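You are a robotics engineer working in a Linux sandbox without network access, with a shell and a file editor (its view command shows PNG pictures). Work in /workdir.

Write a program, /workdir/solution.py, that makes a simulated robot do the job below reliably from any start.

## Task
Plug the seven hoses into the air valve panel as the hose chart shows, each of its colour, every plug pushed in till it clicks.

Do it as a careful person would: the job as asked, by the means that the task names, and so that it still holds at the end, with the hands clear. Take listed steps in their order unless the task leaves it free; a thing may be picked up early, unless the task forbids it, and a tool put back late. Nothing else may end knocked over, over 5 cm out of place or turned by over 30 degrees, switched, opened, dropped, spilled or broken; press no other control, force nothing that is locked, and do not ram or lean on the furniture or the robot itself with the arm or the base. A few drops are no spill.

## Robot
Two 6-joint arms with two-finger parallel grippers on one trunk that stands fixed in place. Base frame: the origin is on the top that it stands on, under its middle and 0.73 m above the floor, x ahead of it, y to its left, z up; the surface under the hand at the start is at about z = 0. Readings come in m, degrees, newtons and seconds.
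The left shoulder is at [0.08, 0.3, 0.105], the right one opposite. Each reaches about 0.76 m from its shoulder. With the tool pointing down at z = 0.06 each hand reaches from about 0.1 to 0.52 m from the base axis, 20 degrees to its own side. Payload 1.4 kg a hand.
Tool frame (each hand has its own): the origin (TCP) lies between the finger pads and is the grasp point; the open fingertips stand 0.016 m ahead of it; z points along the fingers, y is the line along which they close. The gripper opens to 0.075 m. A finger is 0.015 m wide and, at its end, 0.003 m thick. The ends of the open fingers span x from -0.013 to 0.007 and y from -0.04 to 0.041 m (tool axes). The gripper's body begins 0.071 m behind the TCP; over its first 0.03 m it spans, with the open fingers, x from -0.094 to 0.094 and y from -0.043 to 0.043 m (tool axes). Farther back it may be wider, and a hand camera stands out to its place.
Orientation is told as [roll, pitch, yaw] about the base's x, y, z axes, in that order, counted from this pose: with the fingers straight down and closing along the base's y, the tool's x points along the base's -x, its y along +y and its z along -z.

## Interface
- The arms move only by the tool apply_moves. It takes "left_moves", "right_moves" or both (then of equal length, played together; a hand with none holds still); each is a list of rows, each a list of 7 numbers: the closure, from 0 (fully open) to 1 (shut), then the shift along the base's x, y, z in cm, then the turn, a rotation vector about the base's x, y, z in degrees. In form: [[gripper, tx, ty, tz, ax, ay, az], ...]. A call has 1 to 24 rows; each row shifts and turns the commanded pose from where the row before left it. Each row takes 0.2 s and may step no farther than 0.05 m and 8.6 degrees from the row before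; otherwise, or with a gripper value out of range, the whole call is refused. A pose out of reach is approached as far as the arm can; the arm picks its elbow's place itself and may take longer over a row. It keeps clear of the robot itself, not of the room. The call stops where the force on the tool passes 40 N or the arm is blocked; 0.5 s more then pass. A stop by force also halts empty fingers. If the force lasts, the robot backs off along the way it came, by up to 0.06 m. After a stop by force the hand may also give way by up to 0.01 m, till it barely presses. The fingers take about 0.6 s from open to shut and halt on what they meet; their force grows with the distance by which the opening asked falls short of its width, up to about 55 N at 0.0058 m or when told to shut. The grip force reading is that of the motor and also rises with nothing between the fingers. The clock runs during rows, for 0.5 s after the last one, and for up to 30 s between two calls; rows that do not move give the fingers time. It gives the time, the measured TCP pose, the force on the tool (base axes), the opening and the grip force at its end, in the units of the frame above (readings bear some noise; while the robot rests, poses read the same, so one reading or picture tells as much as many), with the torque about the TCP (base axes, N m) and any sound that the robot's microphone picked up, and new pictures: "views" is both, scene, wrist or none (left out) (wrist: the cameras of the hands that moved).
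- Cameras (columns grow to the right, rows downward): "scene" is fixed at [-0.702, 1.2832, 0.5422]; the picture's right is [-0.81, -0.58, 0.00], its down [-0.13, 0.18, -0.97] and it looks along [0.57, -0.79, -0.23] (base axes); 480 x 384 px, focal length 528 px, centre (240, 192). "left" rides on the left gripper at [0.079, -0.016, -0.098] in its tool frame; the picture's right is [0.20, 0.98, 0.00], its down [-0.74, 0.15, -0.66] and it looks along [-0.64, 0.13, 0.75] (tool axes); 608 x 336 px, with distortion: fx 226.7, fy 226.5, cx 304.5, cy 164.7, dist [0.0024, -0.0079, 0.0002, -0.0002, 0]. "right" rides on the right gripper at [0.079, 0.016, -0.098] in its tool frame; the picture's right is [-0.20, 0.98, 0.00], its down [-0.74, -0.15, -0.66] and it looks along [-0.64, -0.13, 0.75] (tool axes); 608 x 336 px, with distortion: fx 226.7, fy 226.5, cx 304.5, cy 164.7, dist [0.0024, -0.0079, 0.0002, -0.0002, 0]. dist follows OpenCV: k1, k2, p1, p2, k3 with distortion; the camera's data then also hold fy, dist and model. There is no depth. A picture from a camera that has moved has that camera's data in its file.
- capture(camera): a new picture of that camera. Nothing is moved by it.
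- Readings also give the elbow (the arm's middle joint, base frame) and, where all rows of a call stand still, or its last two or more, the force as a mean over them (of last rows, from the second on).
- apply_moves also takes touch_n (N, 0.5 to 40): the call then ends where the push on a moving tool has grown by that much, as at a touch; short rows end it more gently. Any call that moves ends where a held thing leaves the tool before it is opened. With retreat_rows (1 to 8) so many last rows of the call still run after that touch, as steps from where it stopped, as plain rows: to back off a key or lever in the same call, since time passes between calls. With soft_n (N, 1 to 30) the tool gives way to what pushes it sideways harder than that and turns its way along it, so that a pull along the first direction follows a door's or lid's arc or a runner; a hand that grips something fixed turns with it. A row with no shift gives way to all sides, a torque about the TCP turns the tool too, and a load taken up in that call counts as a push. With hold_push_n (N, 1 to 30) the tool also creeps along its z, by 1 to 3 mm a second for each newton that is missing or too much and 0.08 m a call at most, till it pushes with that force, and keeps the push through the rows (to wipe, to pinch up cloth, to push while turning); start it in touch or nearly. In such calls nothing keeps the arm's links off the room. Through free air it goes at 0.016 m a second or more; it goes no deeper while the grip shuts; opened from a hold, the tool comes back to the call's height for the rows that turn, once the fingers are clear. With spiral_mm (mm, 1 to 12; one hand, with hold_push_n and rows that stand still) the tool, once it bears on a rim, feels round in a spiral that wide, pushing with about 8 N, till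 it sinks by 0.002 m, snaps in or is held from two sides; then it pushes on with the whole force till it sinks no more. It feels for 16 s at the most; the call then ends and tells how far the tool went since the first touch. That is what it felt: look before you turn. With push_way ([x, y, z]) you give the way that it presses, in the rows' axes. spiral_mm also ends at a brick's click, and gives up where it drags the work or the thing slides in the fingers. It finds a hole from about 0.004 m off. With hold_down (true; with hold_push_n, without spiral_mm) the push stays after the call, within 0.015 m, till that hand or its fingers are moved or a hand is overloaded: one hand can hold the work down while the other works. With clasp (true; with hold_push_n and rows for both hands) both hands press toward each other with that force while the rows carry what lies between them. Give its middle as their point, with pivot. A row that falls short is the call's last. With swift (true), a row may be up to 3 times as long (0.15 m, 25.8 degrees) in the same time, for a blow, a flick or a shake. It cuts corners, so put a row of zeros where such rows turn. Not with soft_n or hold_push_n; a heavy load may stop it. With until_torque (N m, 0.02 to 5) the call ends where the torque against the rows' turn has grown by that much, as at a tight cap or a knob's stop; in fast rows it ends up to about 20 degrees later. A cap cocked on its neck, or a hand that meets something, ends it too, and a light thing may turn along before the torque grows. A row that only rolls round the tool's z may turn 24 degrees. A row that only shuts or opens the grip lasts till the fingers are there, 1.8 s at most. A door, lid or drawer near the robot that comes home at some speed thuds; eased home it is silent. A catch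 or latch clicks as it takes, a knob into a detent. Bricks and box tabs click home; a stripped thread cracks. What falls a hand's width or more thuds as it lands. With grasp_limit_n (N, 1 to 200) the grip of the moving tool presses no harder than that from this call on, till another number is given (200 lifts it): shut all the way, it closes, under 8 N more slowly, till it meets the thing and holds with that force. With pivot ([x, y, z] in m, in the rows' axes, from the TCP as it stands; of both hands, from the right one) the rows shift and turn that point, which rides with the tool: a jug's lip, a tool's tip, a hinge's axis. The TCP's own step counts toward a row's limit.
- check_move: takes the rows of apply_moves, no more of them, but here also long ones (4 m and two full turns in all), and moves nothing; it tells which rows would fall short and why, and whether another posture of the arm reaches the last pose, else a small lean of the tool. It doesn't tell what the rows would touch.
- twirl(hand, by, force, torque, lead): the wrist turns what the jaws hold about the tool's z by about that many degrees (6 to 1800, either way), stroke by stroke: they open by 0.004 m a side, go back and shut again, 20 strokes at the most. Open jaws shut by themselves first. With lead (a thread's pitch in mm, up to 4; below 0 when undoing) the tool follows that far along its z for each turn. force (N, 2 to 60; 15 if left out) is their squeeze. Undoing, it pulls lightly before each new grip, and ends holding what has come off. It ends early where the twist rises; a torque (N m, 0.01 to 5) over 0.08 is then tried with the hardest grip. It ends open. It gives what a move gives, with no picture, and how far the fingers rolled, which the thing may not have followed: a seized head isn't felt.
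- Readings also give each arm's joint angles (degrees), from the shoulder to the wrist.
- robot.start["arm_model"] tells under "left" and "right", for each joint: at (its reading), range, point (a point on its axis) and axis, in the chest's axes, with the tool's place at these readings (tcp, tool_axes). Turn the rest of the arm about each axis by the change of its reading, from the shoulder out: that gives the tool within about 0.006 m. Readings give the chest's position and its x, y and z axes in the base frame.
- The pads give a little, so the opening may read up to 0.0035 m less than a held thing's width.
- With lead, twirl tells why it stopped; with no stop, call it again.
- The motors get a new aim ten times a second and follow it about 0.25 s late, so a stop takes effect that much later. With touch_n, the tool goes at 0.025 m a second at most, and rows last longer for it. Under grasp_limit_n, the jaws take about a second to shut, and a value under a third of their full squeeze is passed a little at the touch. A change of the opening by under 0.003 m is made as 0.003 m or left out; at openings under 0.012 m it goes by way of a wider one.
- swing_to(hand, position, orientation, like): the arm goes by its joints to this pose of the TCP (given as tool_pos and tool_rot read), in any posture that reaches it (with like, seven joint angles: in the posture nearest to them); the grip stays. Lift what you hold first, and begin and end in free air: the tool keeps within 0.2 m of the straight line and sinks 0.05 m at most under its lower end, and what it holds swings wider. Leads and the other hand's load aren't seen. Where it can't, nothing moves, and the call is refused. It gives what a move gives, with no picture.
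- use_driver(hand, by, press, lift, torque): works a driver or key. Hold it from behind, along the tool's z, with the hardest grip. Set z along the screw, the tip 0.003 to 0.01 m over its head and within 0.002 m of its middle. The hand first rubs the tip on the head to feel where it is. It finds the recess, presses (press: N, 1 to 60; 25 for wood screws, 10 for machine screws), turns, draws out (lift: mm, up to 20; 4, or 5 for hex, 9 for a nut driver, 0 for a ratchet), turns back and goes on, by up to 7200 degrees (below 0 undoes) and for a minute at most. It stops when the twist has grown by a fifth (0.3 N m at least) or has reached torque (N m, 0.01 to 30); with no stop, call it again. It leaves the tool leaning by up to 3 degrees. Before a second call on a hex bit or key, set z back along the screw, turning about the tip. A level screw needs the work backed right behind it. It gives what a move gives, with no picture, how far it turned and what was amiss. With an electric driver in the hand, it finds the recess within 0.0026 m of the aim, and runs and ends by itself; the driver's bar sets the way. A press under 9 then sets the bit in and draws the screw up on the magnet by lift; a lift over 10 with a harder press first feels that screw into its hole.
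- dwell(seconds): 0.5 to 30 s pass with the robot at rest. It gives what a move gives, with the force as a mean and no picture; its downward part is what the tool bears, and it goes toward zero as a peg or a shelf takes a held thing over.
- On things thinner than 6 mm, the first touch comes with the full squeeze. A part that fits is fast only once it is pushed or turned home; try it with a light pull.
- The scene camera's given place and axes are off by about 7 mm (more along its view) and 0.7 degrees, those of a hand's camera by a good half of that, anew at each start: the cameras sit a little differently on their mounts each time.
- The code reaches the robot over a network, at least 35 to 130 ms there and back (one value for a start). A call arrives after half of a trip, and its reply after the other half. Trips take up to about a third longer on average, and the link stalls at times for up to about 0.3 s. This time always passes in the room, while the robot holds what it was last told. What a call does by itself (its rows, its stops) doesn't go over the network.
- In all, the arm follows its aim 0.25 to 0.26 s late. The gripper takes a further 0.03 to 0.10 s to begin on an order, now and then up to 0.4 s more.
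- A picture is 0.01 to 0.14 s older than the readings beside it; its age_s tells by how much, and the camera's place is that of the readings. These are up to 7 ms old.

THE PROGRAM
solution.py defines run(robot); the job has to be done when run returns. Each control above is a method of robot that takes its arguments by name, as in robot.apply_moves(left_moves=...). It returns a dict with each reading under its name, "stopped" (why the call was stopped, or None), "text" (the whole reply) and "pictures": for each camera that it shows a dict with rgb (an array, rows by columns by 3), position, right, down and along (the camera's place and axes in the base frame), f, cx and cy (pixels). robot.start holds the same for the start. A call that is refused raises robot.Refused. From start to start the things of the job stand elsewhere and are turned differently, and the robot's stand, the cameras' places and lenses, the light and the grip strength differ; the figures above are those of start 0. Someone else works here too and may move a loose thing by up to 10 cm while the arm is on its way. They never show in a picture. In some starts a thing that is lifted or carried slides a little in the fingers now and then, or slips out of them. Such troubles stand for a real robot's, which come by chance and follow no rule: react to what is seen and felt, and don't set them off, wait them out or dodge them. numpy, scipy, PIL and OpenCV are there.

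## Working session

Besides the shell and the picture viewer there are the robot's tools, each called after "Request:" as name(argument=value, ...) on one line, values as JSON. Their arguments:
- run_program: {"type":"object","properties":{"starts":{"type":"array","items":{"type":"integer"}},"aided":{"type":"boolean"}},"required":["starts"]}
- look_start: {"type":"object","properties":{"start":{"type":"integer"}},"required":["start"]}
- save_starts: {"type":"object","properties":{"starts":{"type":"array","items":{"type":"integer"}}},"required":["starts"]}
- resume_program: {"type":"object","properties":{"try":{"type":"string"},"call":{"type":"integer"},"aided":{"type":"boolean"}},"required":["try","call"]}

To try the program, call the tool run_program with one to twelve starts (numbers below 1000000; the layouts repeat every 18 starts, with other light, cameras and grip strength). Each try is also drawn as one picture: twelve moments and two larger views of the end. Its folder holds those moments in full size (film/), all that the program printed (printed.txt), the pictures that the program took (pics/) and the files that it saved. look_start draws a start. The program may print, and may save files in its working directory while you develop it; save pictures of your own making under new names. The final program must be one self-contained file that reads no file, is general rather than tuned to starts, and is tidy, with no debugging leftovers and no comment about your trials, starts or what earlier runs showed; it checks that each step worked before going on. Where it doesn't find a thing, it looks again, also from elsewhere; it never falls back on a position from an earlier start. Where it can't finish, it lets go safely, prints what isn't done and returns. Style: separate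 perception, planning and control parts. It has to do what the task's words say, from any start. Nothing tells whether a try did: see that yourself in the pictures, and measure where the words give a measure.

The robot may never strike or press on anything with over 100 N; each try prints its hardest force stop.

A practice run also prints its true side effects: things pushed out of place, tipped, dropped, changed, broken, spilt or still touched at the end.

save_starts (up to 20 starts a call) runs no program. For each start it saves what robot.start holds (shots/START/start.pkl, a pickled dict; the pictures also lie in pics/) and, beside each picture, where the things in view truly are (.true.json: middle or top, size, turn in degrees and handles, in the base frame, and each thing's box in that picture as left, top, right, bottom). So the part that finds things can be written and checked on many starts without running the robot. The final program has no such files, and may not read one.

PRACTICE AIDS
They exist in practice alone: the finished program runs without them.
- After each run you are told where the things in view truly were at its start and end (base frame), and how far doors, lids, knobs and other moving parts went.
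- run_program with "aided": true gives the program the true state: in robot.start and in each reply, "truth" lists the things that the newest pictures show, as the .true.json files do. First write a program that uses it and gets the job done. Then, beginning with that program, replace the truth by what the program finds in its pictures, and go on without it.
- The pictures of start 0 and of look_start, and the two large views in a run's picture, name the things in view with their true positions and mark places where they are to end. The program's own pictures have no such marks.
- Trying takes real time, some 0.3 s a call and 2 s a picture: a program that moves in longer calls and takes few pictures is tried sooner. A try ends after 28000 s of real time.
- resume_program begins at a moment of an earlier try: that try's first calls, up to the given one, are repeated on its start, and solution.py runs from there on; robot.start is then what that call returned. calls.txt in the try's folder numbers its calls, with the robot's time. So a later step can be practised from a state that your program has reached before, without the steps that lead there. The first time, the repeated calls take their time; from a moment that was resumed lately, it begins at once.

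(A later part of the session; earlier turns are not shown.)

Request:
run_program(starts=[90,91,93,94,95,97,99,100,101,103,105,106], aided=true)

```text
start 90: the program ran to its end; ended at 1388 s after 857 calls; force stops 3, the hardest at 40 N; side effects: none; picture: runs/039_start90/film.png
truly, at the start (base frame, m): blue air hose middle [0.094, 0.084, 0.003]; blue air hose middle [0.15, -0.311, 0.003]; blue air hose middle [0.329, -0.396, 0.003]; blue hose plug middle [0.317, -0.315, 0.006], turned 156.0 degrees; blue hose plug middle [0.362, -0.321, 0.006], turned 143.0 degrees; yellow air hose middle [0.369, 0.246, 0.003]; yellow hose plug middle [0.355, 0.14, 0.006], turned 131.0 degrees; yellow air hose middle [0.431, -0.45, 0.003]; yellow hose plug middle [0.429, -0.344, 0.006], turned 141.0 degrees; yellow hose plug middle [0.473, -0.352, 0.006], turned 143.0 degrees; red air hose middle [0.417, 0.275, 0.017]; red hose plug middle [0.391, 0.189, 0.008], turned -17.0 degrees; red hose plug middle [0.447, 0.19, 0.007], turned 15.0 degrees; red air hose middle [0.489, 0.297, 0.003]; red hose plug middle [0.496, 0.206, 0.006], turned 174.0 degrees; red hose plug middle [0.539, 0.22, 0.006], turned 177.0 degrees
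truly, at the end (base frame, m): blue air hose middle [0.311, -0.105, 0.092]; blue hose plug middle [0.283, -0.08, 0.049], turned -62.0 degrees; blue air hose middle [0.327, -0.154, 0.106]; blue hose plug middle [0.283, -0.122, 0.049], turned -86.0 degrees; blue hose plug middle [0.33, -0.215, 0.049], turned -24.0 degrees; blue air hose middle [0.285, 0.024, 0.066]; blue hose plug middle [0.283, -0.038, 0.049], turned 109.0 degrees; blue hose plug middle [0.33, 0.055, 0.049], turned -152.0 degrees; yellow air hose middle [0.354, -0.059, 0.078]; yellow hose plug middle [0.363, -0.146, 0.049], turned -61.0 degrees; yellow hose plug middle [0.375, 0.054, 0.049], turned -110.0 degrees; yellow air hose middle [0.347, -0.12, 0.079]; yellow hose plug middle [0.363, -0.014, 0.049], turned -141.0 degrees; red air hose middle [0.454, -0.091, 0.099]; red hose plug middle [0.389, -0.102, 0.049], turned -25.0 degrees; red hose plug middle [0.46, -0.085, 0.049], turned -24.0 degrees
Hose 11-13: the plug did not turn between the fingers; trying again.
Hose 7-8: no yellow plug can be reached; trying again.
Hose 2-9: the plug has slipped out; trying again.
Hose 1-4: the plug did not turn between the fingers; trying again.
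Hose 3-6: the blue plug is no longer where it was; trying again.
All seven hoses are plugged in.

start 91: the program ran to its end; ended at 2304 s after 1282 calls; force stops 0; side effects: none; picture: runs/039_start91/film.png
truly, at the start (base frame, m): blue air hose middle [0.2, 0.331, 0.003]; blue hose plug middle [0.194, 0.249, 0.006], turned 169.0 degrees; blue hose plug middle [0.238, 0.259, 0.006], turned 172.0 degrees; blue air hose middle [0.278, -0.266, 0.003]; blue hose plug middle [0.213, -0.216, 0.006], turned -161.0 degrees; blue hose plug middle [0.249, -0.189, 0.006], turned -173.0 degrees; blue air hose middle [0.375, -0.291, 0.003]; blue hose plug middle [0.317, -0.233, 0.006], turned -177.0 degrees; blue hose plug middle [0.356, -0.21, 0.006], turned 147.0 degrees; yellow air hose middle [0.317, 0.383, 0.003]; yellow hose plug middle [0.322, 0.277, 0.006], turned 163.0 degrees; yellow hose plug middle [0.365, 0.288, 0.006], turned 171.0 degrees; yellow air hose middle [0.421, -0.355, 0.003]; yellow hose plug middle [0.44, -0.25, 0.006], turned 141.0 degrees; yellow hose plug middle [0.482, -0.268, 0.006], turned 116.0 degrees; red air hose middle [0.44, 0.347, 0.003]
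truly, at the end (base frame, m): blue air hose middle [0.325, -0.048, 0.071]; blue hose plug middle [0.33, -0.115, 0.049], turned -70.0 degrees; blue hose plug middle [0.401, 0.017, 0.047], turned -5.0 degrees; blue air hose middle [0.332, -0.012, 0.093]; blue hose plug middle [0.345, 0.02, 0.049], turned -52.0 degrees; blue hose plug middle [0.283, 0.02, 0.052], turned -98.0 degrees; blue air hose middle [0.299, 0.094, 0.106]; blue hose plug middle [0.283, 0.062, 0.049], turned 111.0 degrees; blue hose plug middle [0.33, 0.155, 0.049], turned -165.0 degrees; yellow air hose middle [0.331, 0.056, 0.066]; yellow hose plug middle [0.375, 0.155, 0.049], turned 22.0 degrees; yellow hose plug middle [0.363, -0.046, 0.049], turned 96.0 degrees; yellow air hose middle [0.235, -0.057, 0.075]; yellow hose plug middle [0.202, -0.072, 0.007], turned -165.0 degrees; yellow hose plug middle [0.283, -0.022, 0.049], turned 153.0 degrees; red air hose middle [0.424, 0.037, 0.106]
Hose 12-14: a pose is out of reach; trying again.
Hose 5-10: the plug could not be brought upright; trying again.
Hose 2-9: the left arm was held up; trying again.
The plug in socket 1 has come out.
The plug in socket 3 has come out.
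Hose 1-4: the plug does not sit well in the fingers; trying again.
The plug in socket 8 has come out.
Hose 1-4: no blue plug can be reached; trying again.
Hose 7-8: the fingers did not close on the plug's body; trying again.
Hose 7-8: no yellow plug can be reached; trying again.
Hose 7-8: the fingers did not close on the plug's body; trying again.
Hose 7-8: the fingers did not close on the plug's body; trying again.
Hose 7-8: no yellow plug can be reached; trying again.
Hose 7-8: the plug has slipped out; trying again.
Hose 7-8: the plug has slipped out; trying again.
Hose 7-8: a pose is out of reach; trying again.
Hose 7-8: the plug has slipped out; trying again.

start 93: the program ran to its end; ended at 1422 s after 794 calls; force stops 0; side effects: ap yellow hose4 is still touched; picture: runs/039_start93/film.png
truly, at the start (base frame, m): blue air hose middle [0.223, 0.256, 0.003]; blue hose plug middle [0.156, 0.208, 0.006], turned 119.0 degrees; blue hose plug middle [0.191, 0.18, 0.006], turned 122.0 degrees; blue air hose middle [0.339, -0.278, 0.006]; blue hose plug middle [0.364, -0.203, 0.006], turned -2.0 degrees; yellow air hose middle [0.343, 0.348, 0.003]; yellow hose plug middle [0.363, 0.243, 0.006], turned 154.0 degrees; yellow air hose middle [0.397, -0.366, 0.003]; yellow hose plug middle [0.357, -0.267, 0.006], turned 92.0 degrees; yellow hose plug middle [0.402, -0.26, 0.006], turned 163.0 degrees; red air hose middle [0.421, 0.367, 0.003]; red hose plug middle [0.417, 0.276, 0.006], turned 167.0 degrees; red hose plug middle [0.461, 0.285, 0.006], turned 170.0 degrees; red air hose middle [0.514, 0.355, 0.003]; red hose plug middle [0.51, 0.264, 0.006], turned 167.0 degrees; red hose plug middle [0.554, 0.273, 0.006], turned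 170.0 degrees
truly, at the end (base frame, m): blue air hose middle [0.223, 0.256, 0.003]; blue hose plug middle [0.156, 0.208, 0.006], turned 119.0 degrees; blue hose plug middle [0.191, 0.18, 0.006], turned 122.0 degrees; blue air hose middle [0.191, -0.188, 0.003]; blue hose plug middle [0.218, -0.111, 0.006], turned 165.0 degrees; blue air hose middle [0.499, -0.146, 0.007]; yellow air hose middle [0.264, -0.058, 0.043]; yellow hose plug middle [0.283, -0.022, 0.049], turned -27.0 degrees; yellow air hose middle [0.255, -0.511, 0.113]; yellow hose plug middle [0.218, -0.491, 0.161], turned 125.0 degrees; red air hose middle [0.304, 0.033, 0.087]; red hose plug middle [0.31, 0.105, 0.022], turned -85.0 degrees; red hose plug middle [0.389, -0.002, 0.051], turned -42.0 degrees; red air hose middle [0.454, 0.063, 0.093]; red hose plug middle [0.46, 0.145, 0.049], turned -14.0 degrees; red hose plug middle [0.389, 0.042, 0.049], turned 145.0 degrees
Hose 12-14: the fingers did not close on the plug's body; trying again.
Hose 12-14: the left arm was held up; trying again.
Hose 12-14: the fingers did not close on the plug's body; trying again.
Hose 12-14: the fingers did not close on the plug's body; trying again.
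Hose 12-14: the fingers did not close on the plug's body; trying again.
Hose 12-14: the fingers did not close on the plug's body; trying again.
Hose 12-14: the fingers did not close on the plug's body; trying again.
Hose 12-14: the fingers did not close on the plug's body; trying again.
Hose 12-14: the fingers did not close on the plug's body; trying again.
Hose 12-14: the fingers did not close on the plug's body; trying again.
Hose 12-14: the fingers did not close on the plug's body; trying again.
Hose 12-14: the fingers did not close on the plug's body; trying again.
Hose 7-8: the plug could not be turned; trying again.
Hose 7-8: a pose is out of reach; trying again.
Hose 7-8: the plug could not be turned; trying again.
Hose 7-8: the plug could not be brought upright; trying again.
Hose 7-8: a pose is out of reach; trying again.
Hose 7-8: the other plug of the hose in socket 7 was not found; trying again.
The plug in socket 5 has come out.
The plug in socket 7 has come out.
Hose 7-8: the fingers did not get down to the plug; trying again.
Hose 7-8: the yellow plug is no longer where it was; trying again.
Hose 7-8: the yellow plug is no longer where it was; trying again.

start 94: the program ran to its end; ended at 1291 s after 754 calls; force stops 0; side effects: none; picture: runs/039_start94/film.png
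truly, at the start (base frame, m): blue air hose middle [0.165, 0.205, 0.003]; blue hose plug middle [0.155, 0.123, 0.006], turned 167.0 degrees; blue hose plug middle [0.2, 0.13, 0.006], turned 170.0 degrees; blue air hose middle [0.191, -0.3, 0.003]; blue hose plug middle [0.213, -0.221, 0.006], turned 133.0 degrees; blue hose plug middle [0.251, -0.244, 0.006], turned 120.0 degrees; blue air hose middle [0.346, -0.305, 0.003]; blue hose plug middle [0.309, -0.232, 0.006], turned 174.0 degrees; blue hose plug middle [0.353, -0.223, 0.006], turned 162.0 degrees; yellow air hose middle [0.301, 0.352, 0.003]; yellow hose plug middle [0.278, 0.248, 0.006], turned 148.0 degrees; yellow hose plug middle [0.323, 0.248, 0.006], turned 156.0 degrees; yellow air hose middle [0.497, -0.342, 0.003]; yellow hose plug middle [0.44, -0.252, 0.006], turned 172.0 degrees; yellow hose plug middle [0.482, -0.236, 0.006], turned 174.0 degrees; red air hose middle [0.383, 0.333, 0.003]
truly, at the end (base frame, m): blue air hose middle [0.334, -0.003, 0.078]; blue air hose middle [0.311, -0.051, 0.119]; blue air hose middle [0.31, 0.099, 0.116]; blue hose plug middle [0.33, 0.155, 0.049], turned -156.0 degrees; yellow air hose middle [0.389, 0.055, 0.113]; yellow hose plug middle [0.375, 0.155, 0.049], turned -152.0 degrees; yellow air hose middle [0.338, -0.002, 0.069]; yellow hose plug middle [0.363, 0.086, 0.049], turned 127.0 degrees; red air hose middle [0.422, -0.015, 0.093]; red hose plug middle [0.46, 0.015, 0.049], turned -83.0 degrees; red hose plug middle [0.389, -0.002, 0.05], turned -65.0 degrees; red air hose middle [0.437, 0.06, 0.103]; red hose plug middle [0.46, 0.145, 0.049], turned -28.0 degrees; red hose plug middle [0.389, 0.042, 0.049], turned 112.0 degrees
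Hose 12-14: a pose is out of reach; trying again.
Hose 12-14: the red plug has moved; trying again.
Hose 1-4: the plug did not turn between the fingers; trying again.
All seven hoses are plugged in.

start 95: the program ran to its end; ended at 1681 s after 976 calls; force stops 0; side effects: none; picture: runs/039_start95/film.png
truly, at the start (base frame, m): blue air hose middle [0.213, 0.402, 0.003]; blue hose plug middle [0.156, 0.343, 0.006], turned 129.0 degrees; blue hose plug middle [0.195, 0.322, 0.006], turned 132.0 degrees; blue air hose middle [0.319, -0.227, 0.003]; blue hose plug middle [0.316, -0.146, 0.006], turned 150.0 degrees; blue hose plug middle [0.359, -0.156, 0.006], turned 138.0 degrees; yellow air hose middle [0.328, 0.486, 0.016]; yellow hose plug middle [0.31, 0.384, 0.006], turned 173.0 degrees; yellow hose plug middle [0.335, 0.382, 0.007], turned -173.0 degrees; yellow air hose middle [0.479, -0.224, 0.003]; yellow hose plug middle [0.452, -0.121, 0.006], turned 154.0 degrees; yellow hose plug middle [0.497, -0.119, 0.006], turned 156.0 degrees; red air hose middle [0.398, 0.458, 0.003]; red hose plug middle [0.41, 0.367, 0.006], turned -176.0 degrees; red hose plug middle [0.452, 0.384, 0.006], turned 179.0 degrees; red air hose middle [0.549, 0.452, 0.003]
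truly, at the end (base frame, m): blue air hose middle [0.287, 0.237, 0.072]; blue hose plug middle [0.283, 0.162, 0.051], turned 168.0 degrees; blue hose plug middle [0.33, 0.254, 0.049], turned -162.0 degrees; blue air hose middle [0.321, 0.094, 0.095]; blue hose plug middle [0.345, 0.12, 0.049], turned -101.0 degrees; blue hose plug middle [0.283, 0.12, 0.049], turned -89.0 degrees; blue air hose middle [0.342, 0.045, 0.085]; blue hose plug middle [0.33, -0.015, 0.049], turned 26.0 degrees; blue hose plug middle [0.283, 0.078, 0.049], turned -97.0 degrees; yellow air hose middle [0.402, 0.147, 0.097]; yellow hose plug middle [0.363, 0.054, 0.049], turned 76.0 degrees; yellow hose plug middle [0.375, 0.255, 0.049], turned 153.0 degrees; yellow air hose middle [0.344, 0.078, 0.069]; yellow hose plug middle [0.375, -0.015, 0.049], turned 171.0 degrees; yellow hose plug middle [0.363, 0.186, 0.049], turned -144.0 degrees; red air hose middle [0.426, 0.14, 0.094]
Hose 12-14: the fingers did not close on the plug's body; trying again.
Hose 12-14: the left arm was held up; trying again.
Hose 12-14: the fingers did not close on the plug's body; trying again.
Hose 12-14: the fingers did not close on the plug's body; trying again.
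Hose 12-14: the fingers did not close on the plug's body; trying again.
Hose 12-14: the fingers did not close on the plug's body; trying again.
Hose 12-14: the fingers did not close on the plug's body; trying again.
Hose 12-14: the fingers did not close on the plug's body; trying again.
Hose 12-14: the fingers did not close on the plug's body; trying again.
Hose 12-14: the fingers did not close on the plug's body; trying again.
Hose 12-14: the fingers did not close on the plug's body; trying again.
Hose 12-14: the fingers did not close on the plug's body; trying again.
Hose 1-4: the left arm was held up; trying again.
The plug in socket 5 has come out.
Hose 12-14: the fingers did not get down to the plug; trying again.
Hose 12-14: no red plug can be reached; trying again.
Hose 12-14: the plug did not turn between the fingers; trying again.
All seven hoses are plugged in.

start 97: the program ran to its end; ended at 1226 s after 763 calls; force stops 0; side effects: none; picture: runs/039_start97/film.png
truly, at the start (base frame, m): blue air hose middle [0.187, 0.264, 0.003]; blue hose plug middle [0.165, 0.185, 0.006], turned 158.0 degrees; blue air hose middle [0.174, -0.272, 0.003]; blue hose plug middle [0.174, -0.19, 0.006], turned 147.0 degrees; blue hose plug middle [0.218, -0.203, 0.006], turned 135.0 degrees; blue air hose middle [0.351, -0.287, 0.003]; blue hose plug middle [0.323, -0.21, 0.006], turned 168.0 degrees; blue hose plug middle [0.368, -0.207, 0.006], turned 156.0 degrees; yellow air hose middle [0.344, 0.36, 0.003]; yellow hose plug middle [0.376, 0.258, 0.006], turned 162.0 degrees; yellow air hose middle [0.468, -0.302, 0.003]; yellow hose plug middle [0.443, -0.199, 0.006], turned 153.0 degrees; yellow hose plug middle [0.488, -0.197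, 0.006], turned 155.0 degrees; red air hose middle [0.418, 0.374, 0.003]; red hose plug middle [0.412, 0.282, 0.006], turned 165.0 degrees; red hose plug middle [0.456, 0.29, 0.006], turned 169.0 degrees
truly, at the end (base frame, m): blue air hose middle [0.316, 0.101, 0.119]; blue hose plug middle [0.33, 0.155, 0.049], turned -100.0 degrees; blue hose plug middle [0.283, 0.062, 0.049], turned -106.0 degrees; blue air hose middle [0.286, -0.069, 0.111]; blue hose plug middle [0.33, -0.115, 0.049], turned -89.0 degrees; blue hose plug middle [0.283, -0.022, 0.049], turned -66.0 degrees; blue air hose middle [0.318, -0.009, 0.096]; blue hose plug middle [0.283, 0.02, 0.05], turned -98.0 degrees; yellow air hose middle [0.338, 0.043, 0.069]; yellow hose plug middle [0.375, 0.155, 0.049], turned 32.0 degrees; yellow air hose middle [0.335, -0.006, 0.072]; yellow hose plug middle [0.363, 0.086, 0.049], turned 139.0 degrees; red air hose middle [0.402, 0.031, 0.07]; red hose plug middle [0.46, 0.015, 0.049], turned -35.0 degrees; red air hose middle [0.411, 0.107, 0.117]; red hose plug middle [0.46, 0.145, 0.049], turned -76.0 degrees
Hose 3-6: the blue plug is no longer where it was; trying again.
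All seven hoses are plugged in.

start 99: the program ran to its end; ended at 1191 s after 713 calls; force stops 0; side effects: none; picture: runs/039_start99/film.png
truly, at the start (base frame, m): blue air hose middle [0.218, 0.225, 0.003]; blue hose plug middle [0.155, 0.172, 0.006], turned 123.0 degrees; blue hose plug middle [0.192, 0.147, 0.006], turned 127.0 degrees; blue air hose middle [0.142, -0.275, 0.003]; blue air hose middle [0.342, -0.36, 0.003]; blue hose plug middle [0.319, -0.282, 0.006], turned 163.0 degrees; blue hose plug middle [0.364, -0.282, 0.006], turned 151.0 degrees; yellow air hose middle [0.352, 0.317, 0.003]; yellow hose plug middle [0.327, 0.214, 0.006], turned 147.0 degrees; yellow hose plug middle [0.372, 0.213, 0.006], turned 155.0 degrees; yellow air hose middle [0.417, -0.377, 0.003]; yellow hose plug middle [0.401, -0.272, 0.006], turned 149.0 degrees; yellow hose plug middle [0.446, -0.274, 0.006], turned 151.0 degrees; red air hose middle [0.447, 0.281, 0.003]; red hose plug middle [0.412, 0.197, 0.006], turned 146.0 degrees; red hose plug middle [0.456, 0.19, 0.006], turned 150.0 degrees
truly, at the end (base frame, m): blue air hose middle [0.313, 0.049, 0.123]; blue hose plug middle [0.33, 0.105, 0.049], turned 71.0 degrees; blue hose plug middle [0.283, 0.012, 0.049], turned -123.0 degrees; blue air hose middle [0.315, -0.1, 0.117]; blue hose plug middle [0.33, -0.165, 0.049], turned 111.0 degrees; blue hose plug middle [0.283, -0.072, 0.049], turned -85.0 degrees; blue air hose middle [0.31, -0.007, 0.087]; blue hose plug middle [0.345, -0.03, 0.049], turned 17.0 degrees; blue hose plug middle [0.283, -0.03, 0.049], turned -72.0 degrees; yellow air hose middle [0.338, -0.006, 0.07]; yellow hose plug middle [0.375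, 0.105, 0.049], turned 26.0 degrees; yellow hose plug middle [0.363, -0.096, 0.049], turned 24.0 degrees; yellow air hose middle [0.332, -0.059, 0.07]; yellow hose plug middle [0.375, -0.165, 0.049], turned -139.0 degrees; yellow hose plug middle [0.363, 0.036, 0.049], turned 148.0 degrees; red air hose middle [0.394, -0.021, 0.066]
Hose 11-13: the plug did not turn between the fingers; trying again.
Hose 2-9: the blue plug has moved; trying again.
All seven hoses are plugged in.

start 100: the program ran to its end; ended at 1357 s after 830 calls; force stops 1, the hardest at 40 N; side effects: none; picture: runs/039_start100/film.png
truly, at the start (base frame, m): blue hose plug middle [0.18, -0.114, 0.006], turned -170.0 degrees; blue air hose middle [0.241, -0.576, 0.003]; blue hose plug middle [0.18, -0.521, 0.006], turned 160.0 degrees; blue hose plug middle [0.218, -0.497, 0.006], turned 163.0 degrees; blue air hose middle [0.271, -0.606, 0.005]; blue hose plug middle [0.266, -0.524, 0.007], turned 172.0 degrees; blue hose plug middle [0.309, -0.534, 0.007], turned 167.0 degrees; yellow air hose middle [0.32, 0.073, 0.003]; yellow hose plug middle [0.3, -0.032, 0.006], turned 150.0 degrees; yellow hose plug middle [0.345, -0.031, 0.006], turned 158.0 degrees; yellow air hose middle [0.375, -0.612, 0.003]; yellow hose plug middle [0.344, -0.51, 0.006], turned 157.0 degrees; yellow hose plug middle [0.389, -0.506, 0.006], turned 159.0 degrees; red air hose middle [0.441, 0.079, 0.003]; red hose plug middle [0.396, -0.001, 0.006], turned 140.0 degrees; red hose plug middle [0.439, -0.013, 0.006], turned 143.0 degrees
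truly, at the end (base frame, m): blue air hose middle [0.31, -0.311, 0.09]; blue hose plug middle [0.345, -0.28, 0.049], turned 144.0 degrees; blue hose plug middle [0.283, -0.28, 0.049], turned -125.0 degrees; blue air hose middle [0.336, -0.2, 0.106]; blue hose plug middle [0.283, -0.238, 0.049], turned 63.0 degrees; blue hose plug middle [0.33, -0.145, 0.049], turned -25.0 degrees; blue air hose middle [0.3, -0.397, 0.084]; blue hose plug middle [0.283, -0.322, 0.049], turned -58.0 degrees; blue hose plug middle [0.33, -0.415, 0.049], turned -49.0 degrees; yellow air hose middle [0.385, -0.242, 0.127]; yellow hose plug middle [0.363, -0.346, 0.049], turned 132.0 degrees; yellow air hose middle [0.365, -0.297, 0.065]; yellow hose plug middle [0.363, -0.214, 0.049], turned -55.0 degrees; yellow hose plug middle [0.375, -0.415, 0.049], turned -2.0 degrees; red air hose middle [0.438, -0.282, 0.087]; red hose plug middle [0.389, -0.302, 0.049], turned -61.0 degrees
Hose 12-14: the other plug of the hose in socket 5 was not found; trying again.
Hose 11-13: the plug could not be turned; trying again.
Hose 3-6: the other plug of the hose in socket 6 was not found; trying again.
All seven hoses are plugged in.

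start 101: the program ran to its end; ended at 1388 s after 837 calls; force stops 0; side effects: none; picture: runs/039_start101/film.png
truly, at the start (base frame, m): blue air hose middle [0.203, 0.214, 0.003]; blue air hose middle [0.317, -0.432, 0.003]; blue hose plug middle [0.325, -0.351, 0.006], turned 142.0 degrees; blue hose plug middle [0.367, -0.367, 0.006], turned 130.0 degrees; yellow air hose middle [0.368, 0.288, 0.003]; yellow hose plug middle [0.383, 0.182, 0.006], turned 152.0 degrees; yellow air hose middle [0.416, -0.438, 0.003]; yellow hose plug middle [0.455, -0.339, 0.006], turned 119.0 degrees; yellow hose plug middle [0.492, -0.364, 0.006], turned 121.0 degrees; red air hose middle [0.436, 0.276, 0.003]; red hose plug middle [0.415, 0.187, 0.006], turned 156.0 degrees; red hose plug middle [0.46, 0.188, 0.006], turned 159.0 degrees; red air hose middle [0.552, 0.256, 0.003]; red hose plug middle [0.55, 0.165, 0.006], turned 168.0 degrees; hose chart middle [0.673, -0.089, 0.133], turned -89.0 degrees
truly, at the end (base frame, m): blue air hose middle [0.331, -0.101, 0.105]; blue hose plug middle [0.283, -0.08, 0.049], turned -75.0 degrees; blue air hose middle [0.318, -0.144, 0.095]; blue hose plug middle [0.33, -0.215, 0.049], turned -27.0 degrees; blue air hose middle [0.302, 0.033, 0.069]; blue hose plug middle [0.33, 0.055, 0.049], turned 26.0 degrees; blue hose plug middle [0.283, -0.038, 0.049], turned -4.0 degrees; yellow air hose middle [0.331, -0.052, 0.069]; yellow hose plug middle [0.363, -0.146, 0.049], turned 24.0 degrees; yellow air hose middle [0.364, -0.119, 0.105]
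Hose 11-13: the plug has slipped out; trying again.
Hose 2-9: the plug does not sit well in the fingers; trying again.
Hose 1-4: the plug did not turn between the fingers; trying again.
Hose 1-4: the blue plug keeps moving away; trying again.
Hose 1-4: the fingers did not get down to the plug; trying again.
Hose 3-6: the blue plug is no longer where it was; trying again.
All seven hoses are plugged in.

start 103: the program ran to its end; ended at 1777 s after 1096 calls; force stops 0; side effects: none; picture: runs/039_start103/film.png
truly, at the start (base frame, m): blue air hose middle [0.128, 0.474, 0.003]; blue hose plug middle [0.135, 0.392, 0.006], turned 179.0 degrees; blue hose plug middle [0.177, 0.409, 0.006], turned -178.0 degrees; blue air hose middle [0.127, 0.036, 0.003]; blue hose plug middle [0.109, 0.116, 0.006], turned 160.0 degrees; blue hose plug middle [0.154, 0.113, 0.006], turned 148.0 degrees; blue air hose middle [0.332, -0.082, 0.003]; blue hose plug middle [0.319, -0.001, 0.006], turned 157.0 degrees; yellow air hose middle [0.277, 0.561, 0.003]; yellow hose plug middle [0.319, 0.463, 0.006], turned -176.0 degrees; yellow hose plug middle [0.355, 0.489, 0.006], turned -168.0 degrees; yellow air hose middle [0.512, -0.113, 0.003]; yellow hose plug middle [0.428, -0.047, 0.006], turned -169.0 degrees; yellow hose plug middle [0.463, -0.018, 0.006], turned -167.0 degrees; red air hose middle [0.409, 0.58, 0.003]; red hose plug middle [0.401, 0.489, 0.006], turned 164.0 degrees
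truly, at the end (base frame, m): blue air hose middle [0.279, 0.13, 0.109]; blue hose plug middle [0.33, 0.085, 0.049], turned -38.0 degrees; blue hose plug middle [0.283, 0.178, 0.049], turned -73.0 degrees; blue air hose middle [0.326, 0.251, 0.079]; blue hose plug middle [0.345, 0.22, 0.049], turned 39.0 degrees; blue hose plug middle [0.283, 0.22, 0.049], turned -56.0 degrees; blue air hose middle [0.296, 0.31, 0.11]; blue hose plug middle [0.283, 0.262, 0.049], turned 77.0 degrees; blue hose plug middle [0.33, 0.355, 0.049], turned 16.0 degrees; yellow air hose middle [0.35, 0.243, 0.058]; yellow hose plug middle [0.363, 0.154, 0.049], turned 45.0 degrees; yellow hose plug middle [0.375, 0.354, 0.049], turned -147.0 degrees; yellow air hose middle [0.356, 0.185, 0.068]; yellow hose plug middle [0.375, 0.085, 0.049], turned 170.0 degrees; yellow hose plug middle [0.363, 0.286, 0.049], turned -12.0 degrees; red air hose middle [0.435, 0.192, 0.127]
Hose 12-14: the left arm was held up; trying again.
The plug in socket 11 has come out.
Hose 7-8: a pose is out of reach; trying again.
Hose 7-8: the other plug of the hose in socket 7 was not found; trying again.
Hose 7-8: the plug did not turn between the fingers; trying again.
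Hose 1-4: the blue plug is no longer where it was; trying again.
Hose 1-4: the fingers did not close on the plug's body; trying again.
Hose 1-4: the fingers did not close on the plug's body; trying again.
Hose 3-6: the plug did not go into socket 6; trying again.
All seven hoses are plugged in.

start 105: the program ran to its end; ended at 1961 s after 1182 calls; force stops 0; side effects: none; picture: runs/039_start105/film.png
truly, at the start (base frame, m): blue air hose middle [0.253, 0.335, 0.003]; blue hose plug middle [0.196, 0.277, 0.006], turned 129.0 degrees; blue hose plug middle [0.235, 0.255, 0.006], turned 132.0 degrees; blue air hose middle [0.216, -0.262, 0.003]; blue air hose middle [0.329, -0.23, 0.003]; blue hose plug middle [0.36, -0.155, 0.006], turned 145.0 degrees; yellow air hose middle [0.338, 0.424, 0.003]; yellow hose plug middle [0.323, 0.318, 0.006], turned 152.0 degrees; yellow hose plug middle [0.368, 0.321, 0.006], turned 160.0 degrees; yellow air hose middle [0.397, -0.27, 0.003]; yellow hose plug middle [0.44, -0.172, 0.006], turned 116.0 degrees; yellow hose plug middle [0.477, -0.198, 0.006], turned 118.0 degrees; red air hose middle [0.442, 0.381, 0.003]; red hose plug middle [0.422, 0.292, 0.006], turned 157.0 degrees; red hose plug middle [0.467, 0.293, 0.006], turned 160.0 degrees; red air hose middle [0.52, 0.394, 0.003]
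truly, at the end (base frame, m): blue air hose middle [0.319, 0.03, 0.092]; blue hose plug middle [0.345, 0.07, 0.049], turned 41.0 degrees; blue hose plug middle [0.283, 0.07, 0.049], turned 168.0 degrees; blue air hose middle [0.326, -0.011, 0.108]; blue hose plug middle [0.33, -0.065, 0.049], turned -69.0 degrees; blue hose plug middle [0.283, 0.028, 0.049], turned -103.0 degrees; blue air hose middle [0.311, 0.15, 0.114]; blue hose plug middle [0.33, 0.205, 0.049], turned -21.0 degrees; blue hose plug middle [0.283, 0.112, 0.049], turned -105.0 degrees; yellow air hose middle [0.394, 0.107, 0.116]; yellow hose plug middle [0.363, 0.004, 0.049], turned -165.0 degrees; yellow hose plug middle [0.375, 0.205, 0.049], turned -123.0 degrees; yellow air hose middle [0.33, 0.043, 0.07]; yellow hose plug middle [0.375, -0.065, 0.049], turned -141.0 degrees; yellow hose plug middle [0.363, 0.136, 0.049], turned 149.0 degrees; red air hose middle [0.416, 0.071, 0.07]
Hose 12-14: the fingers did not close on the plug's body; trying again.
Hose 12-14: the left arm was held up; trying again.
Hose 12-14: the fingers did not close on the plug's body; trying again.
Hose 12-14: the fingers did not close on the plug's body; trying again.
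Hose 12-14: the fingers did not close on the plug's body; trying again.
Hose 12-14: the fingers did not close on the plug's body; trying again.
Hose 12-14: the fingers did not close on the plug's body; trying again.
Hose 12-14: the fingers did not close on the plug's body; trying again.
Hose 12-14: the fingers did not close on the plug's body; trying again.
Hose 12-14: the fingers did not close on the plug's body; trying again.
Hose 12-14: the fingers did not close on the plug's body; trying again.
Hose 12-14: the fingers did not close on the plug's body; trying again.
The plug in socket 5 has come out.
The plug in socket 11 has come out.
Hose 11-13: no red plug can be reached; trying again.
Hose 11-13: the plug has slipped out; trying again.
Hose 2-9: the plug did not turn between the fingers; trying again.
Hose 1-4: the left arm was held up; trying again.
Hose 3-6: the plug could not be brought upright; trying again.
Hose 12-14: no red plug can be reached; trying again.
All seven hoses are plugged in.

start 106: the program ran to its end; ended at 1480 s after 869 calls; force stops 0; side effects: none; picture: runs/039_start106/film.png
truly, at the start (base frame, m): blue air hose middle [0.06, 0.544, 0.003]; blue air hose middle [0.228, -0.032, 0.004]; blue hose plug middle [0.161, 0.015, 0.007], turned 39.0 degrees; blue hose plug middle [0.196, 0.043, 0.007], turned 39.0 degrees; blue air hose middle [0.242, -0.03, 0.006]; blue hose plug middle [0.263, 0.05, 0.007], turned -130.0 degrees; blue hose plug middle [0.299, 0.027, 0.007], turned 136.0 degrees; yellow air hose middle [0.294, 0.656, 0.003]; yellow hose plug middle [0.278, 0.55, 0.006], turned 152.0 degrees; yellow hose plug middle [0.323, 0.553, 0.006], turned 160.0 degrees; yellow air hose middle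 [0.371, -0.1, 0.003]; yellow hose plug middle [0.34, 0.002, 0.006], turned 157.0 degrees; yellow hose plug middle [0.385, 0.006, 0.006], turned 159.0 degrees; red air hose middle [0.402, 0.631, 0.003]; red hose plug middle [0.364, 0.547, 0.006], turned 144.0 degrees; red hose plug middle [0.408, 0.539, 0.006], turned 148.0 degrees
truly, at the end (base frame, m): blue air hose middle [0.264, 0.36, 0.122]; blue hose plug middle [0.28, 0.405, 0.049], turned -116.0 degrees; blue hose plug middle [0.233, 0.312, 0.049], turned -104.0 degrees; blue hose plug middle [0.233, 0.228, 0.049], turned -42.0 degrees; blue hose plug middle [0.28, 0.135, 0.049], turned 9.0 degrees; blue air hose middle [0.267, 0.303, 0.066]; blue hose plug middle [0.233, 0.27, 0.049], turned -107.0 degrees; blue hose plug middle [0.295, 0.27, 0.049], turned -27.0 degrees; yellow air hose middle [0.361, 0.298, 0.095]; yellow hose plug middle [0.313, 0.204, 0.049], turned 124.0 degrees; yellow hose plug middle [0.325, 0.405, 0.049], turned -136.0 degrees; yellow air hose middle [0.354, 0.243, 0.094]; yellow hose plug middle [0.313, 0.336, 0.049], turned 59.0 degrees; yellow hose plug middle [0.325, 0.135, 0.049], turned -15.0 degrees; red air hose middle [0.372, 0.217, 0.083]; red hose plug middle [0.41, 0.265, 0.049], turned -179.0 degrees
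Hose 2-9: no blue plug can be reached; trying again.
Hose 2-9: no blue plug can be reached; trying again.
Hose 2-9: no blue plug can be reached; trying again.
Hose 2-9: no blue plug can be reached; trying again.
Hose 2-9: the plug could not be brought upright; trying again.
Hose 2-9: the plug could not be brought upright; trying again.
Hose 2-9: the plug could not be brought upright; trying again.
Hose 3-6: the blue plug is no longer where it was; trying again.
Hose 3-6: no blue plug can be reached; trying again.
All seven hoses are plugged in.
```

```bash
cd /workdir && for s in 93 95 105; do echo "== $s"; grep -n -E "====|take |unplug|CLOSED|TROUBLE|insert |HELD" runs/039_start$s/dev.txt | cut -c1-210 | head -34; done
```

```text
== 93
6:[10] plug_in ==== (Hose(colour='red', sockets=(12, 14)), None, 0) sim 21 real 38 pics 4
7:[10]  take left red [417. 279.   6.] ax[ 2.3 -9.7 -0. ] sc 0.98 | p[11.5  0.  10.5] phi 0 along -11.0 | tool [414. 290.  17.] h 103 lean 5 o 30 ol -1 cost 7.6 gap -1 side 5
12:[18]  take -> p[12.8 -0.   7.7] phi -0 along -12.4 w 11.8 (32.4s)
21:[29]  insert 5 [375. 153.  61.] h 74 lean 9 land [457. 300.  10.] curl 345
43:[53]  insert -> True (80.9s)
44:[53] plug_in ==== (Hose(colour='red', sockets=(12, 14)), None, 0) sim 103 real 273 pics 13
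56:[60]  take left red [484. 323.   9.] ax[ 8.7  4.3 -2.4] sc 0.70 | p[-9.8  0.  14.3] phi 160 along -11.0 | tool [474. 319.  22.] h 28 lean 8 o 30 ol 1 cost 3.1 gap 27 side 5
60:[66]  take -> p[-8.8 -0.  11.7] phi 160 along -9.2 w 12.6 (19.7s)
69:[76]  insert 12 [391.  -1.  67.] h -92 lean 11 land None curl None
83:[91]  insert -> True (46.9s)
84:[91] plug_in ==== (Hose(colour='red', sockets=(12, 14)), 5, 0) sim 170 real 430 pics 23
85:[91]  unplug left from 5 | p[ 3.1  0.  17.5] phi 70 along -7.5 | tool [376. 158.  69.] h -90 lean 20
87:[98]   CLOSED w 24.3 dz -0.6
88:[98]   TROUBLE unplug the fingers did not close on the plug's body
92:[104]    HELD UP q [ 16.8   5.5  64.2  84.2  71.7 -66. ] goal [ 38.2   0.4 108.1  74.8  91.5 -79. ] from [ 21.7  12.2  86.5  78.   73.3 -66.6] 8 "time_s: 194.0\nleft_tool_pos: [0.3868, 0.1867, 0.2815]\nleft_
93:[104]    TROUBLE run the left arm was held up
94:[104] plug_in ==== (Hose(colour='red', sockets=(12, 14)), 5, 2) sim 194 real 482 pics 25
95:[104]  unplug left from 5 | p[ 3.1  0.  17.5] phi 70 along -7.5 | tool [376. 158.  69.] h -90 lean 20
97:[110]   CLOSED w 0.0 dz -1.6
98:[110]   TROUBLE unplug the fingers did not close on the plug's body
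99:[112] plug_in ==== (Hose(colour='red', sockets=(12, 14)), 5, 3) sim 205 real 497 pics 27
100:[112]  unplug left from 5 | p[ 3.1  0.  17.5] phi 70 along -7.5 | tool [374. 152.  69.] h 50 lean 20
102:[121]   CLOSED w 0.0 dz 1.8
103:[121]   TROUBLE unplug the fingers did not close on the plug's body
104:[123] plug_in ==== (Hose(colour='red', sockets=(12, 14)), 5, 4) sim 225 real 530 pics 29
105:[123]  unplug left from 5 | p[ 3.1  0.  17.5] phi 70 along -7.5 | tool [374. 152.  69.] h 40 lean 20
107:[129]   CLOSED w 0.0 dz -0.6
108:[129]   TROUBLE unplug the fingers did not close on the plug's body
109:[131] plug_in ==== (Hose(colour='red', sockets=(12, 14)), 5, 5) sim 237 real 554 pics 31
110:[131]  unplug left from 5 | p[ 3.1  0.  17.5] phi 70 along -7.5 | tool [374. 157.  69.] h -50 lean 20
112:[137]   CLOSED w 0.0 dz -0.3
113:[137]   TROUBLE unplug the fingers did not close on the plug's body
114:[139] plug_in ==== (Hose(colour='red', sockets=(12, 14)), 5, 6) sim 251 real 572 pics 33
115:[139]  unplug left from 5 | p[ 3.1  0.  17.5] phi 70 along -7.5 | tool [373. 155.  69.] h -10 lean 20
== 95
21:[41] plug_in ==== (Hose(colour='red', sockets=(12, 14)), None, 0) sim 72 real 141 pics 19
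22:[41]  take left red [410. 369.   6.] ax[ 3.6 -9.3 -0.1] sc 1.00 | p[11.5  0.  10.5] phi 0 along -11.0 | tool [407. 380.  17.] h 111 lean 4 o 30 ol -1 cost 7.8 gap -1 side 4
27:[48]  take -> p[12.4 -0.  10.5] phi 1 along -11.9 w 11.7 (27.3s)
36:[58]  insert 5 [376. 252.  70.] h 103 lean 8 land [418. 413.  10.] curl 15
51:[75]  insert -> True (72.2s)
52:[75] plug_in ==== (Hose(colour='red', sockets=(12, 14)), None, 0) sim 144 real 324 pics 26
59:[80]  take left red [460. 383.  10.] ax[ 9.1  3.1 -2.8] sc 0.88 | p[-10.3   0.   12.4] phi 170 along -11.0 | tool [452. 381.  24.] h 19 lean 6 o 30 ol 1 cost 3.7 gap 25 side 2
64:[93]  take -> p[-10.4  -0.    9.3] phi 170 along -10.5 w 12.0 (29.0s)
73:[105]  insert 12 [391.  99.  65.] h -119 lean 20 land None curl None
88:[124]  insert -> True (72.8s)
89:[124] plug_in ==== (Hose(colour='red', sockets=(12, 14)), 5, 0) sim 222 real 514 pics 36
90:[124]  unplug left from 5 | p[ 3.1  0.  17.5] phi 70 along -7.5 | tool [375. 257.  69.] h -90 lean 20
92:[134]   CLOSED w 25.1 dz 1.8
93:[134]   TROUBLE unplug the fingers did not close on the plug's body
97:[140]    HELD UP q [ -0.7   5.1  75.   85.   65.4 -87.9] goal [ 13.2   7.1  91.   78.5  87.9 -81.2] from [  3.9   5.1  91.3  79.8  69.6 -87.8] 6 "time_s: 248.3\nleft_tool_pos: [0.3957, 0.2751, 0.2337]\nleft_
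98:[140]    TROUBLE run the left arm was held up
99:[140] plug_in ==== (Hose(colour='red', sockets=(12, 14)), 5, 2) sim 248 real 576 pics 38
100:[140]  unplug left from 5 | p[ 3.1  0.  17.5] phi 70 along -7.5 | tool [372. 254.  69.] h -20 lean 20
102:[146]   CLOSED w 0.0 dz -0.3
103:[146]   TROUBLE unplug the fingers did not close on the plug's body
104:[148] plug_in ==== (Hose(colour='red', sockets=(12, 14)), 5, 3) sim 261 real 600 pics 40
105:[148]  unplug left from 5 | p[ 1.8  0.  17.9] phi 80 along -7.5 | tool [376. 255.  70.] h -100 lean 10
107:[154]   CLOSED w 0.0 dz 0.5
108:[154]   TROUBLE unplug the fingers did not close on the plug's body
109:[156] plug_in ==== (Hose(colour='red', sockets=(12, 14)), 5, 4) sim 276 real 628 pics 42
110:[156]  unplug left from 5 | p[ 1.8  0.  17.9] phi 80 along -7.5 | tool [376. 255.  70.] h -110 lean 10
112:[164]   CLOSED w 0.0 dz -1.6
113:[164]   TROUBLE unplug the fingers did not close on the plug's body
114:[166] plug_in ==== (Hose(colour='red', sockets=(12, 14)), 5, 5) sim 290 real 650 pics 44
115:[166]  unplug left from 5 | p[ 1.8  0.  17.9] phi 80 along -7.5 | tool [375. 254.  70.] h -50 lean 10
117:[172]   CLOSED w 0.0 dz -0.5
118:[172]   TROUBLE unplug the fingers did not close on the plug's body
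119:[174] plug_in ==== (Hose(colour='red', sockets=(12, 14)), 5, 6) sim 304 real 673 pics 46
120:[174]  unplug left from 5 | p[ 1.8  0.  17.9] phi 80 along -7.5 | tool [374. 254.  70.] h -10 lean 10
== 105
7:[12] plug_in ==== (Hose(colour='red', sockets=(12, 14)), None, 0) sim 26 real 44 pics 5
8:[12]  take left red [419. 299.   6.] ax[  0.6 -10.   -0. ] sc 0.95 | p[11.5  0.  10.5] phi 0 along -11.0 | tool [419. 310.  17.] h 94 lean 3 o 30 ol -1 cost 7.5 gap -1 side 3
13:[19]  take -> p[10.7 -0.  10.7] phi 1 along -10.2 w 11.8 (30.9s)
30:[38]  insert 5 [375. 203.  68.] h 87 lean 9 land [419. 365.  10.] curl 0
45:[53]  insert -> True (77.0s)
46:[53] plug_in ==== (Hose(colour='red', sockets=(12, 14)), None, 0) sim 110 real 294 pics 14
58:[59]  take left red [465. 309.   8.] ax[ 9.8  0.6 -1.8] sc 0.79 | p[-10.3   0.   12.4] phi 170 along -11.0 | tool [455. 308.  21.] h 3 lean 1 o 30 ol 1 cost 2.8 gap 26 side 1
62:[67]  take -> p[-9.2  0.  11.4] phi 170 along -9.7 w 11.8 (22.0s)
71:[78]  insert 12 [394.  50.  67.] h -120 lean 12 land None curl None
85:[97]  insert -> True (71.6s)
86:[97] plug_in ==== (Hose(colour='red', sockets=(12, 14)), 5, 0) sim 176 real 466 pics 24
87:[97]  unplug left from 5 | p[ 3.1  0.  17.5] phi 70 along -7.5 | tool [376. 208.  69.] h -90 lean 20
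89:[104]   CLOSED w 24.6 dz -0.4
90:[104]   TROUBLE unplug the fingers did not close on the plug's body
94:[110]    HELD UP q [  5.8   1.5  71.2  83.6  65.2 -81.3] goal [ 38.2 -13.1 120.2  75.7  87.4 -82.4] from [ 11.7   9.3  90.5  79.5  68.7 -80.8] 9 "time_s: 199.3\nleft_tool_pos: [0.3899, 0.2365, 0.274]\nleft_t
95:[110]    TROUBLE run the left arm was held up
96:[110] plug_in ==== (Hose(colour='red', sockets=(12, 14)), 5, 2) sim 199 real 512 pics 26
97:[110]  unplug left from 5 | p[ 3.1  0.  17.5] phi 70 along -7.5 | tool [373. 206.  69.] h -20 lean 20
99:[116]   CLOSED w 0.0 dz -1.8
100:[116]   TROUBLE unplug the fingers did not close on the plug's body
101:[118] plug_in ==== (Hose(colour='red', sockets=(12, 14)), 5, 3) sim 213 real 533 pics 28
102:[118]  unplug left from 5 | p[ 3.1  0.  17.5] phi 70 along -7.5 | tool [373. 206.  69.] h -30 lean 20
104:[124]   CLOSED w 0.0 dz -0.6
105:[124]   TROUBLE unplug the fingers did not close on the plug's body
106:[126] plug_in ==== (Hose(colour='red', sockets=(12, 14)), 5, 4) sim 225 real 551 pics 30
107:[126]  unplug left from 5 | p[ 3.1  0.  17.5] phi 70 along -7.5 | tool [374. 202.  69.] h 60 lean 20
109:[132]   CLOSED w 0.0 dz -0.0
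110:[132]   TROUBLE unplug the fingers did not close on the plug's body
111:[134] plug_in ==== (Hose(colour='red', sockets=(12, 14)), 5, 5) sim 239 real 579 pics 32
112:[134]  unplug left from 5 | p[ 3.1  0.  17.5] phi 70 along -7.5 | tool [374. 202.  69.] h 60 lean 20
114:[141]   CLOSED w 0.0 dz 1.9
115:[141]   TROUBLE unplug the fingers did not close on the plug's body
116:[143] plug_in ==== (Hose(colour='red', sockets=(12, 14)), 5, 6) sim 252 real 604 pics 34
117:[143]  unplug left from 5 | p[ 3.1  0.  17.5] phi 70 along -7.5 | tool [374. 202.  69.] h 50 lean 20
```

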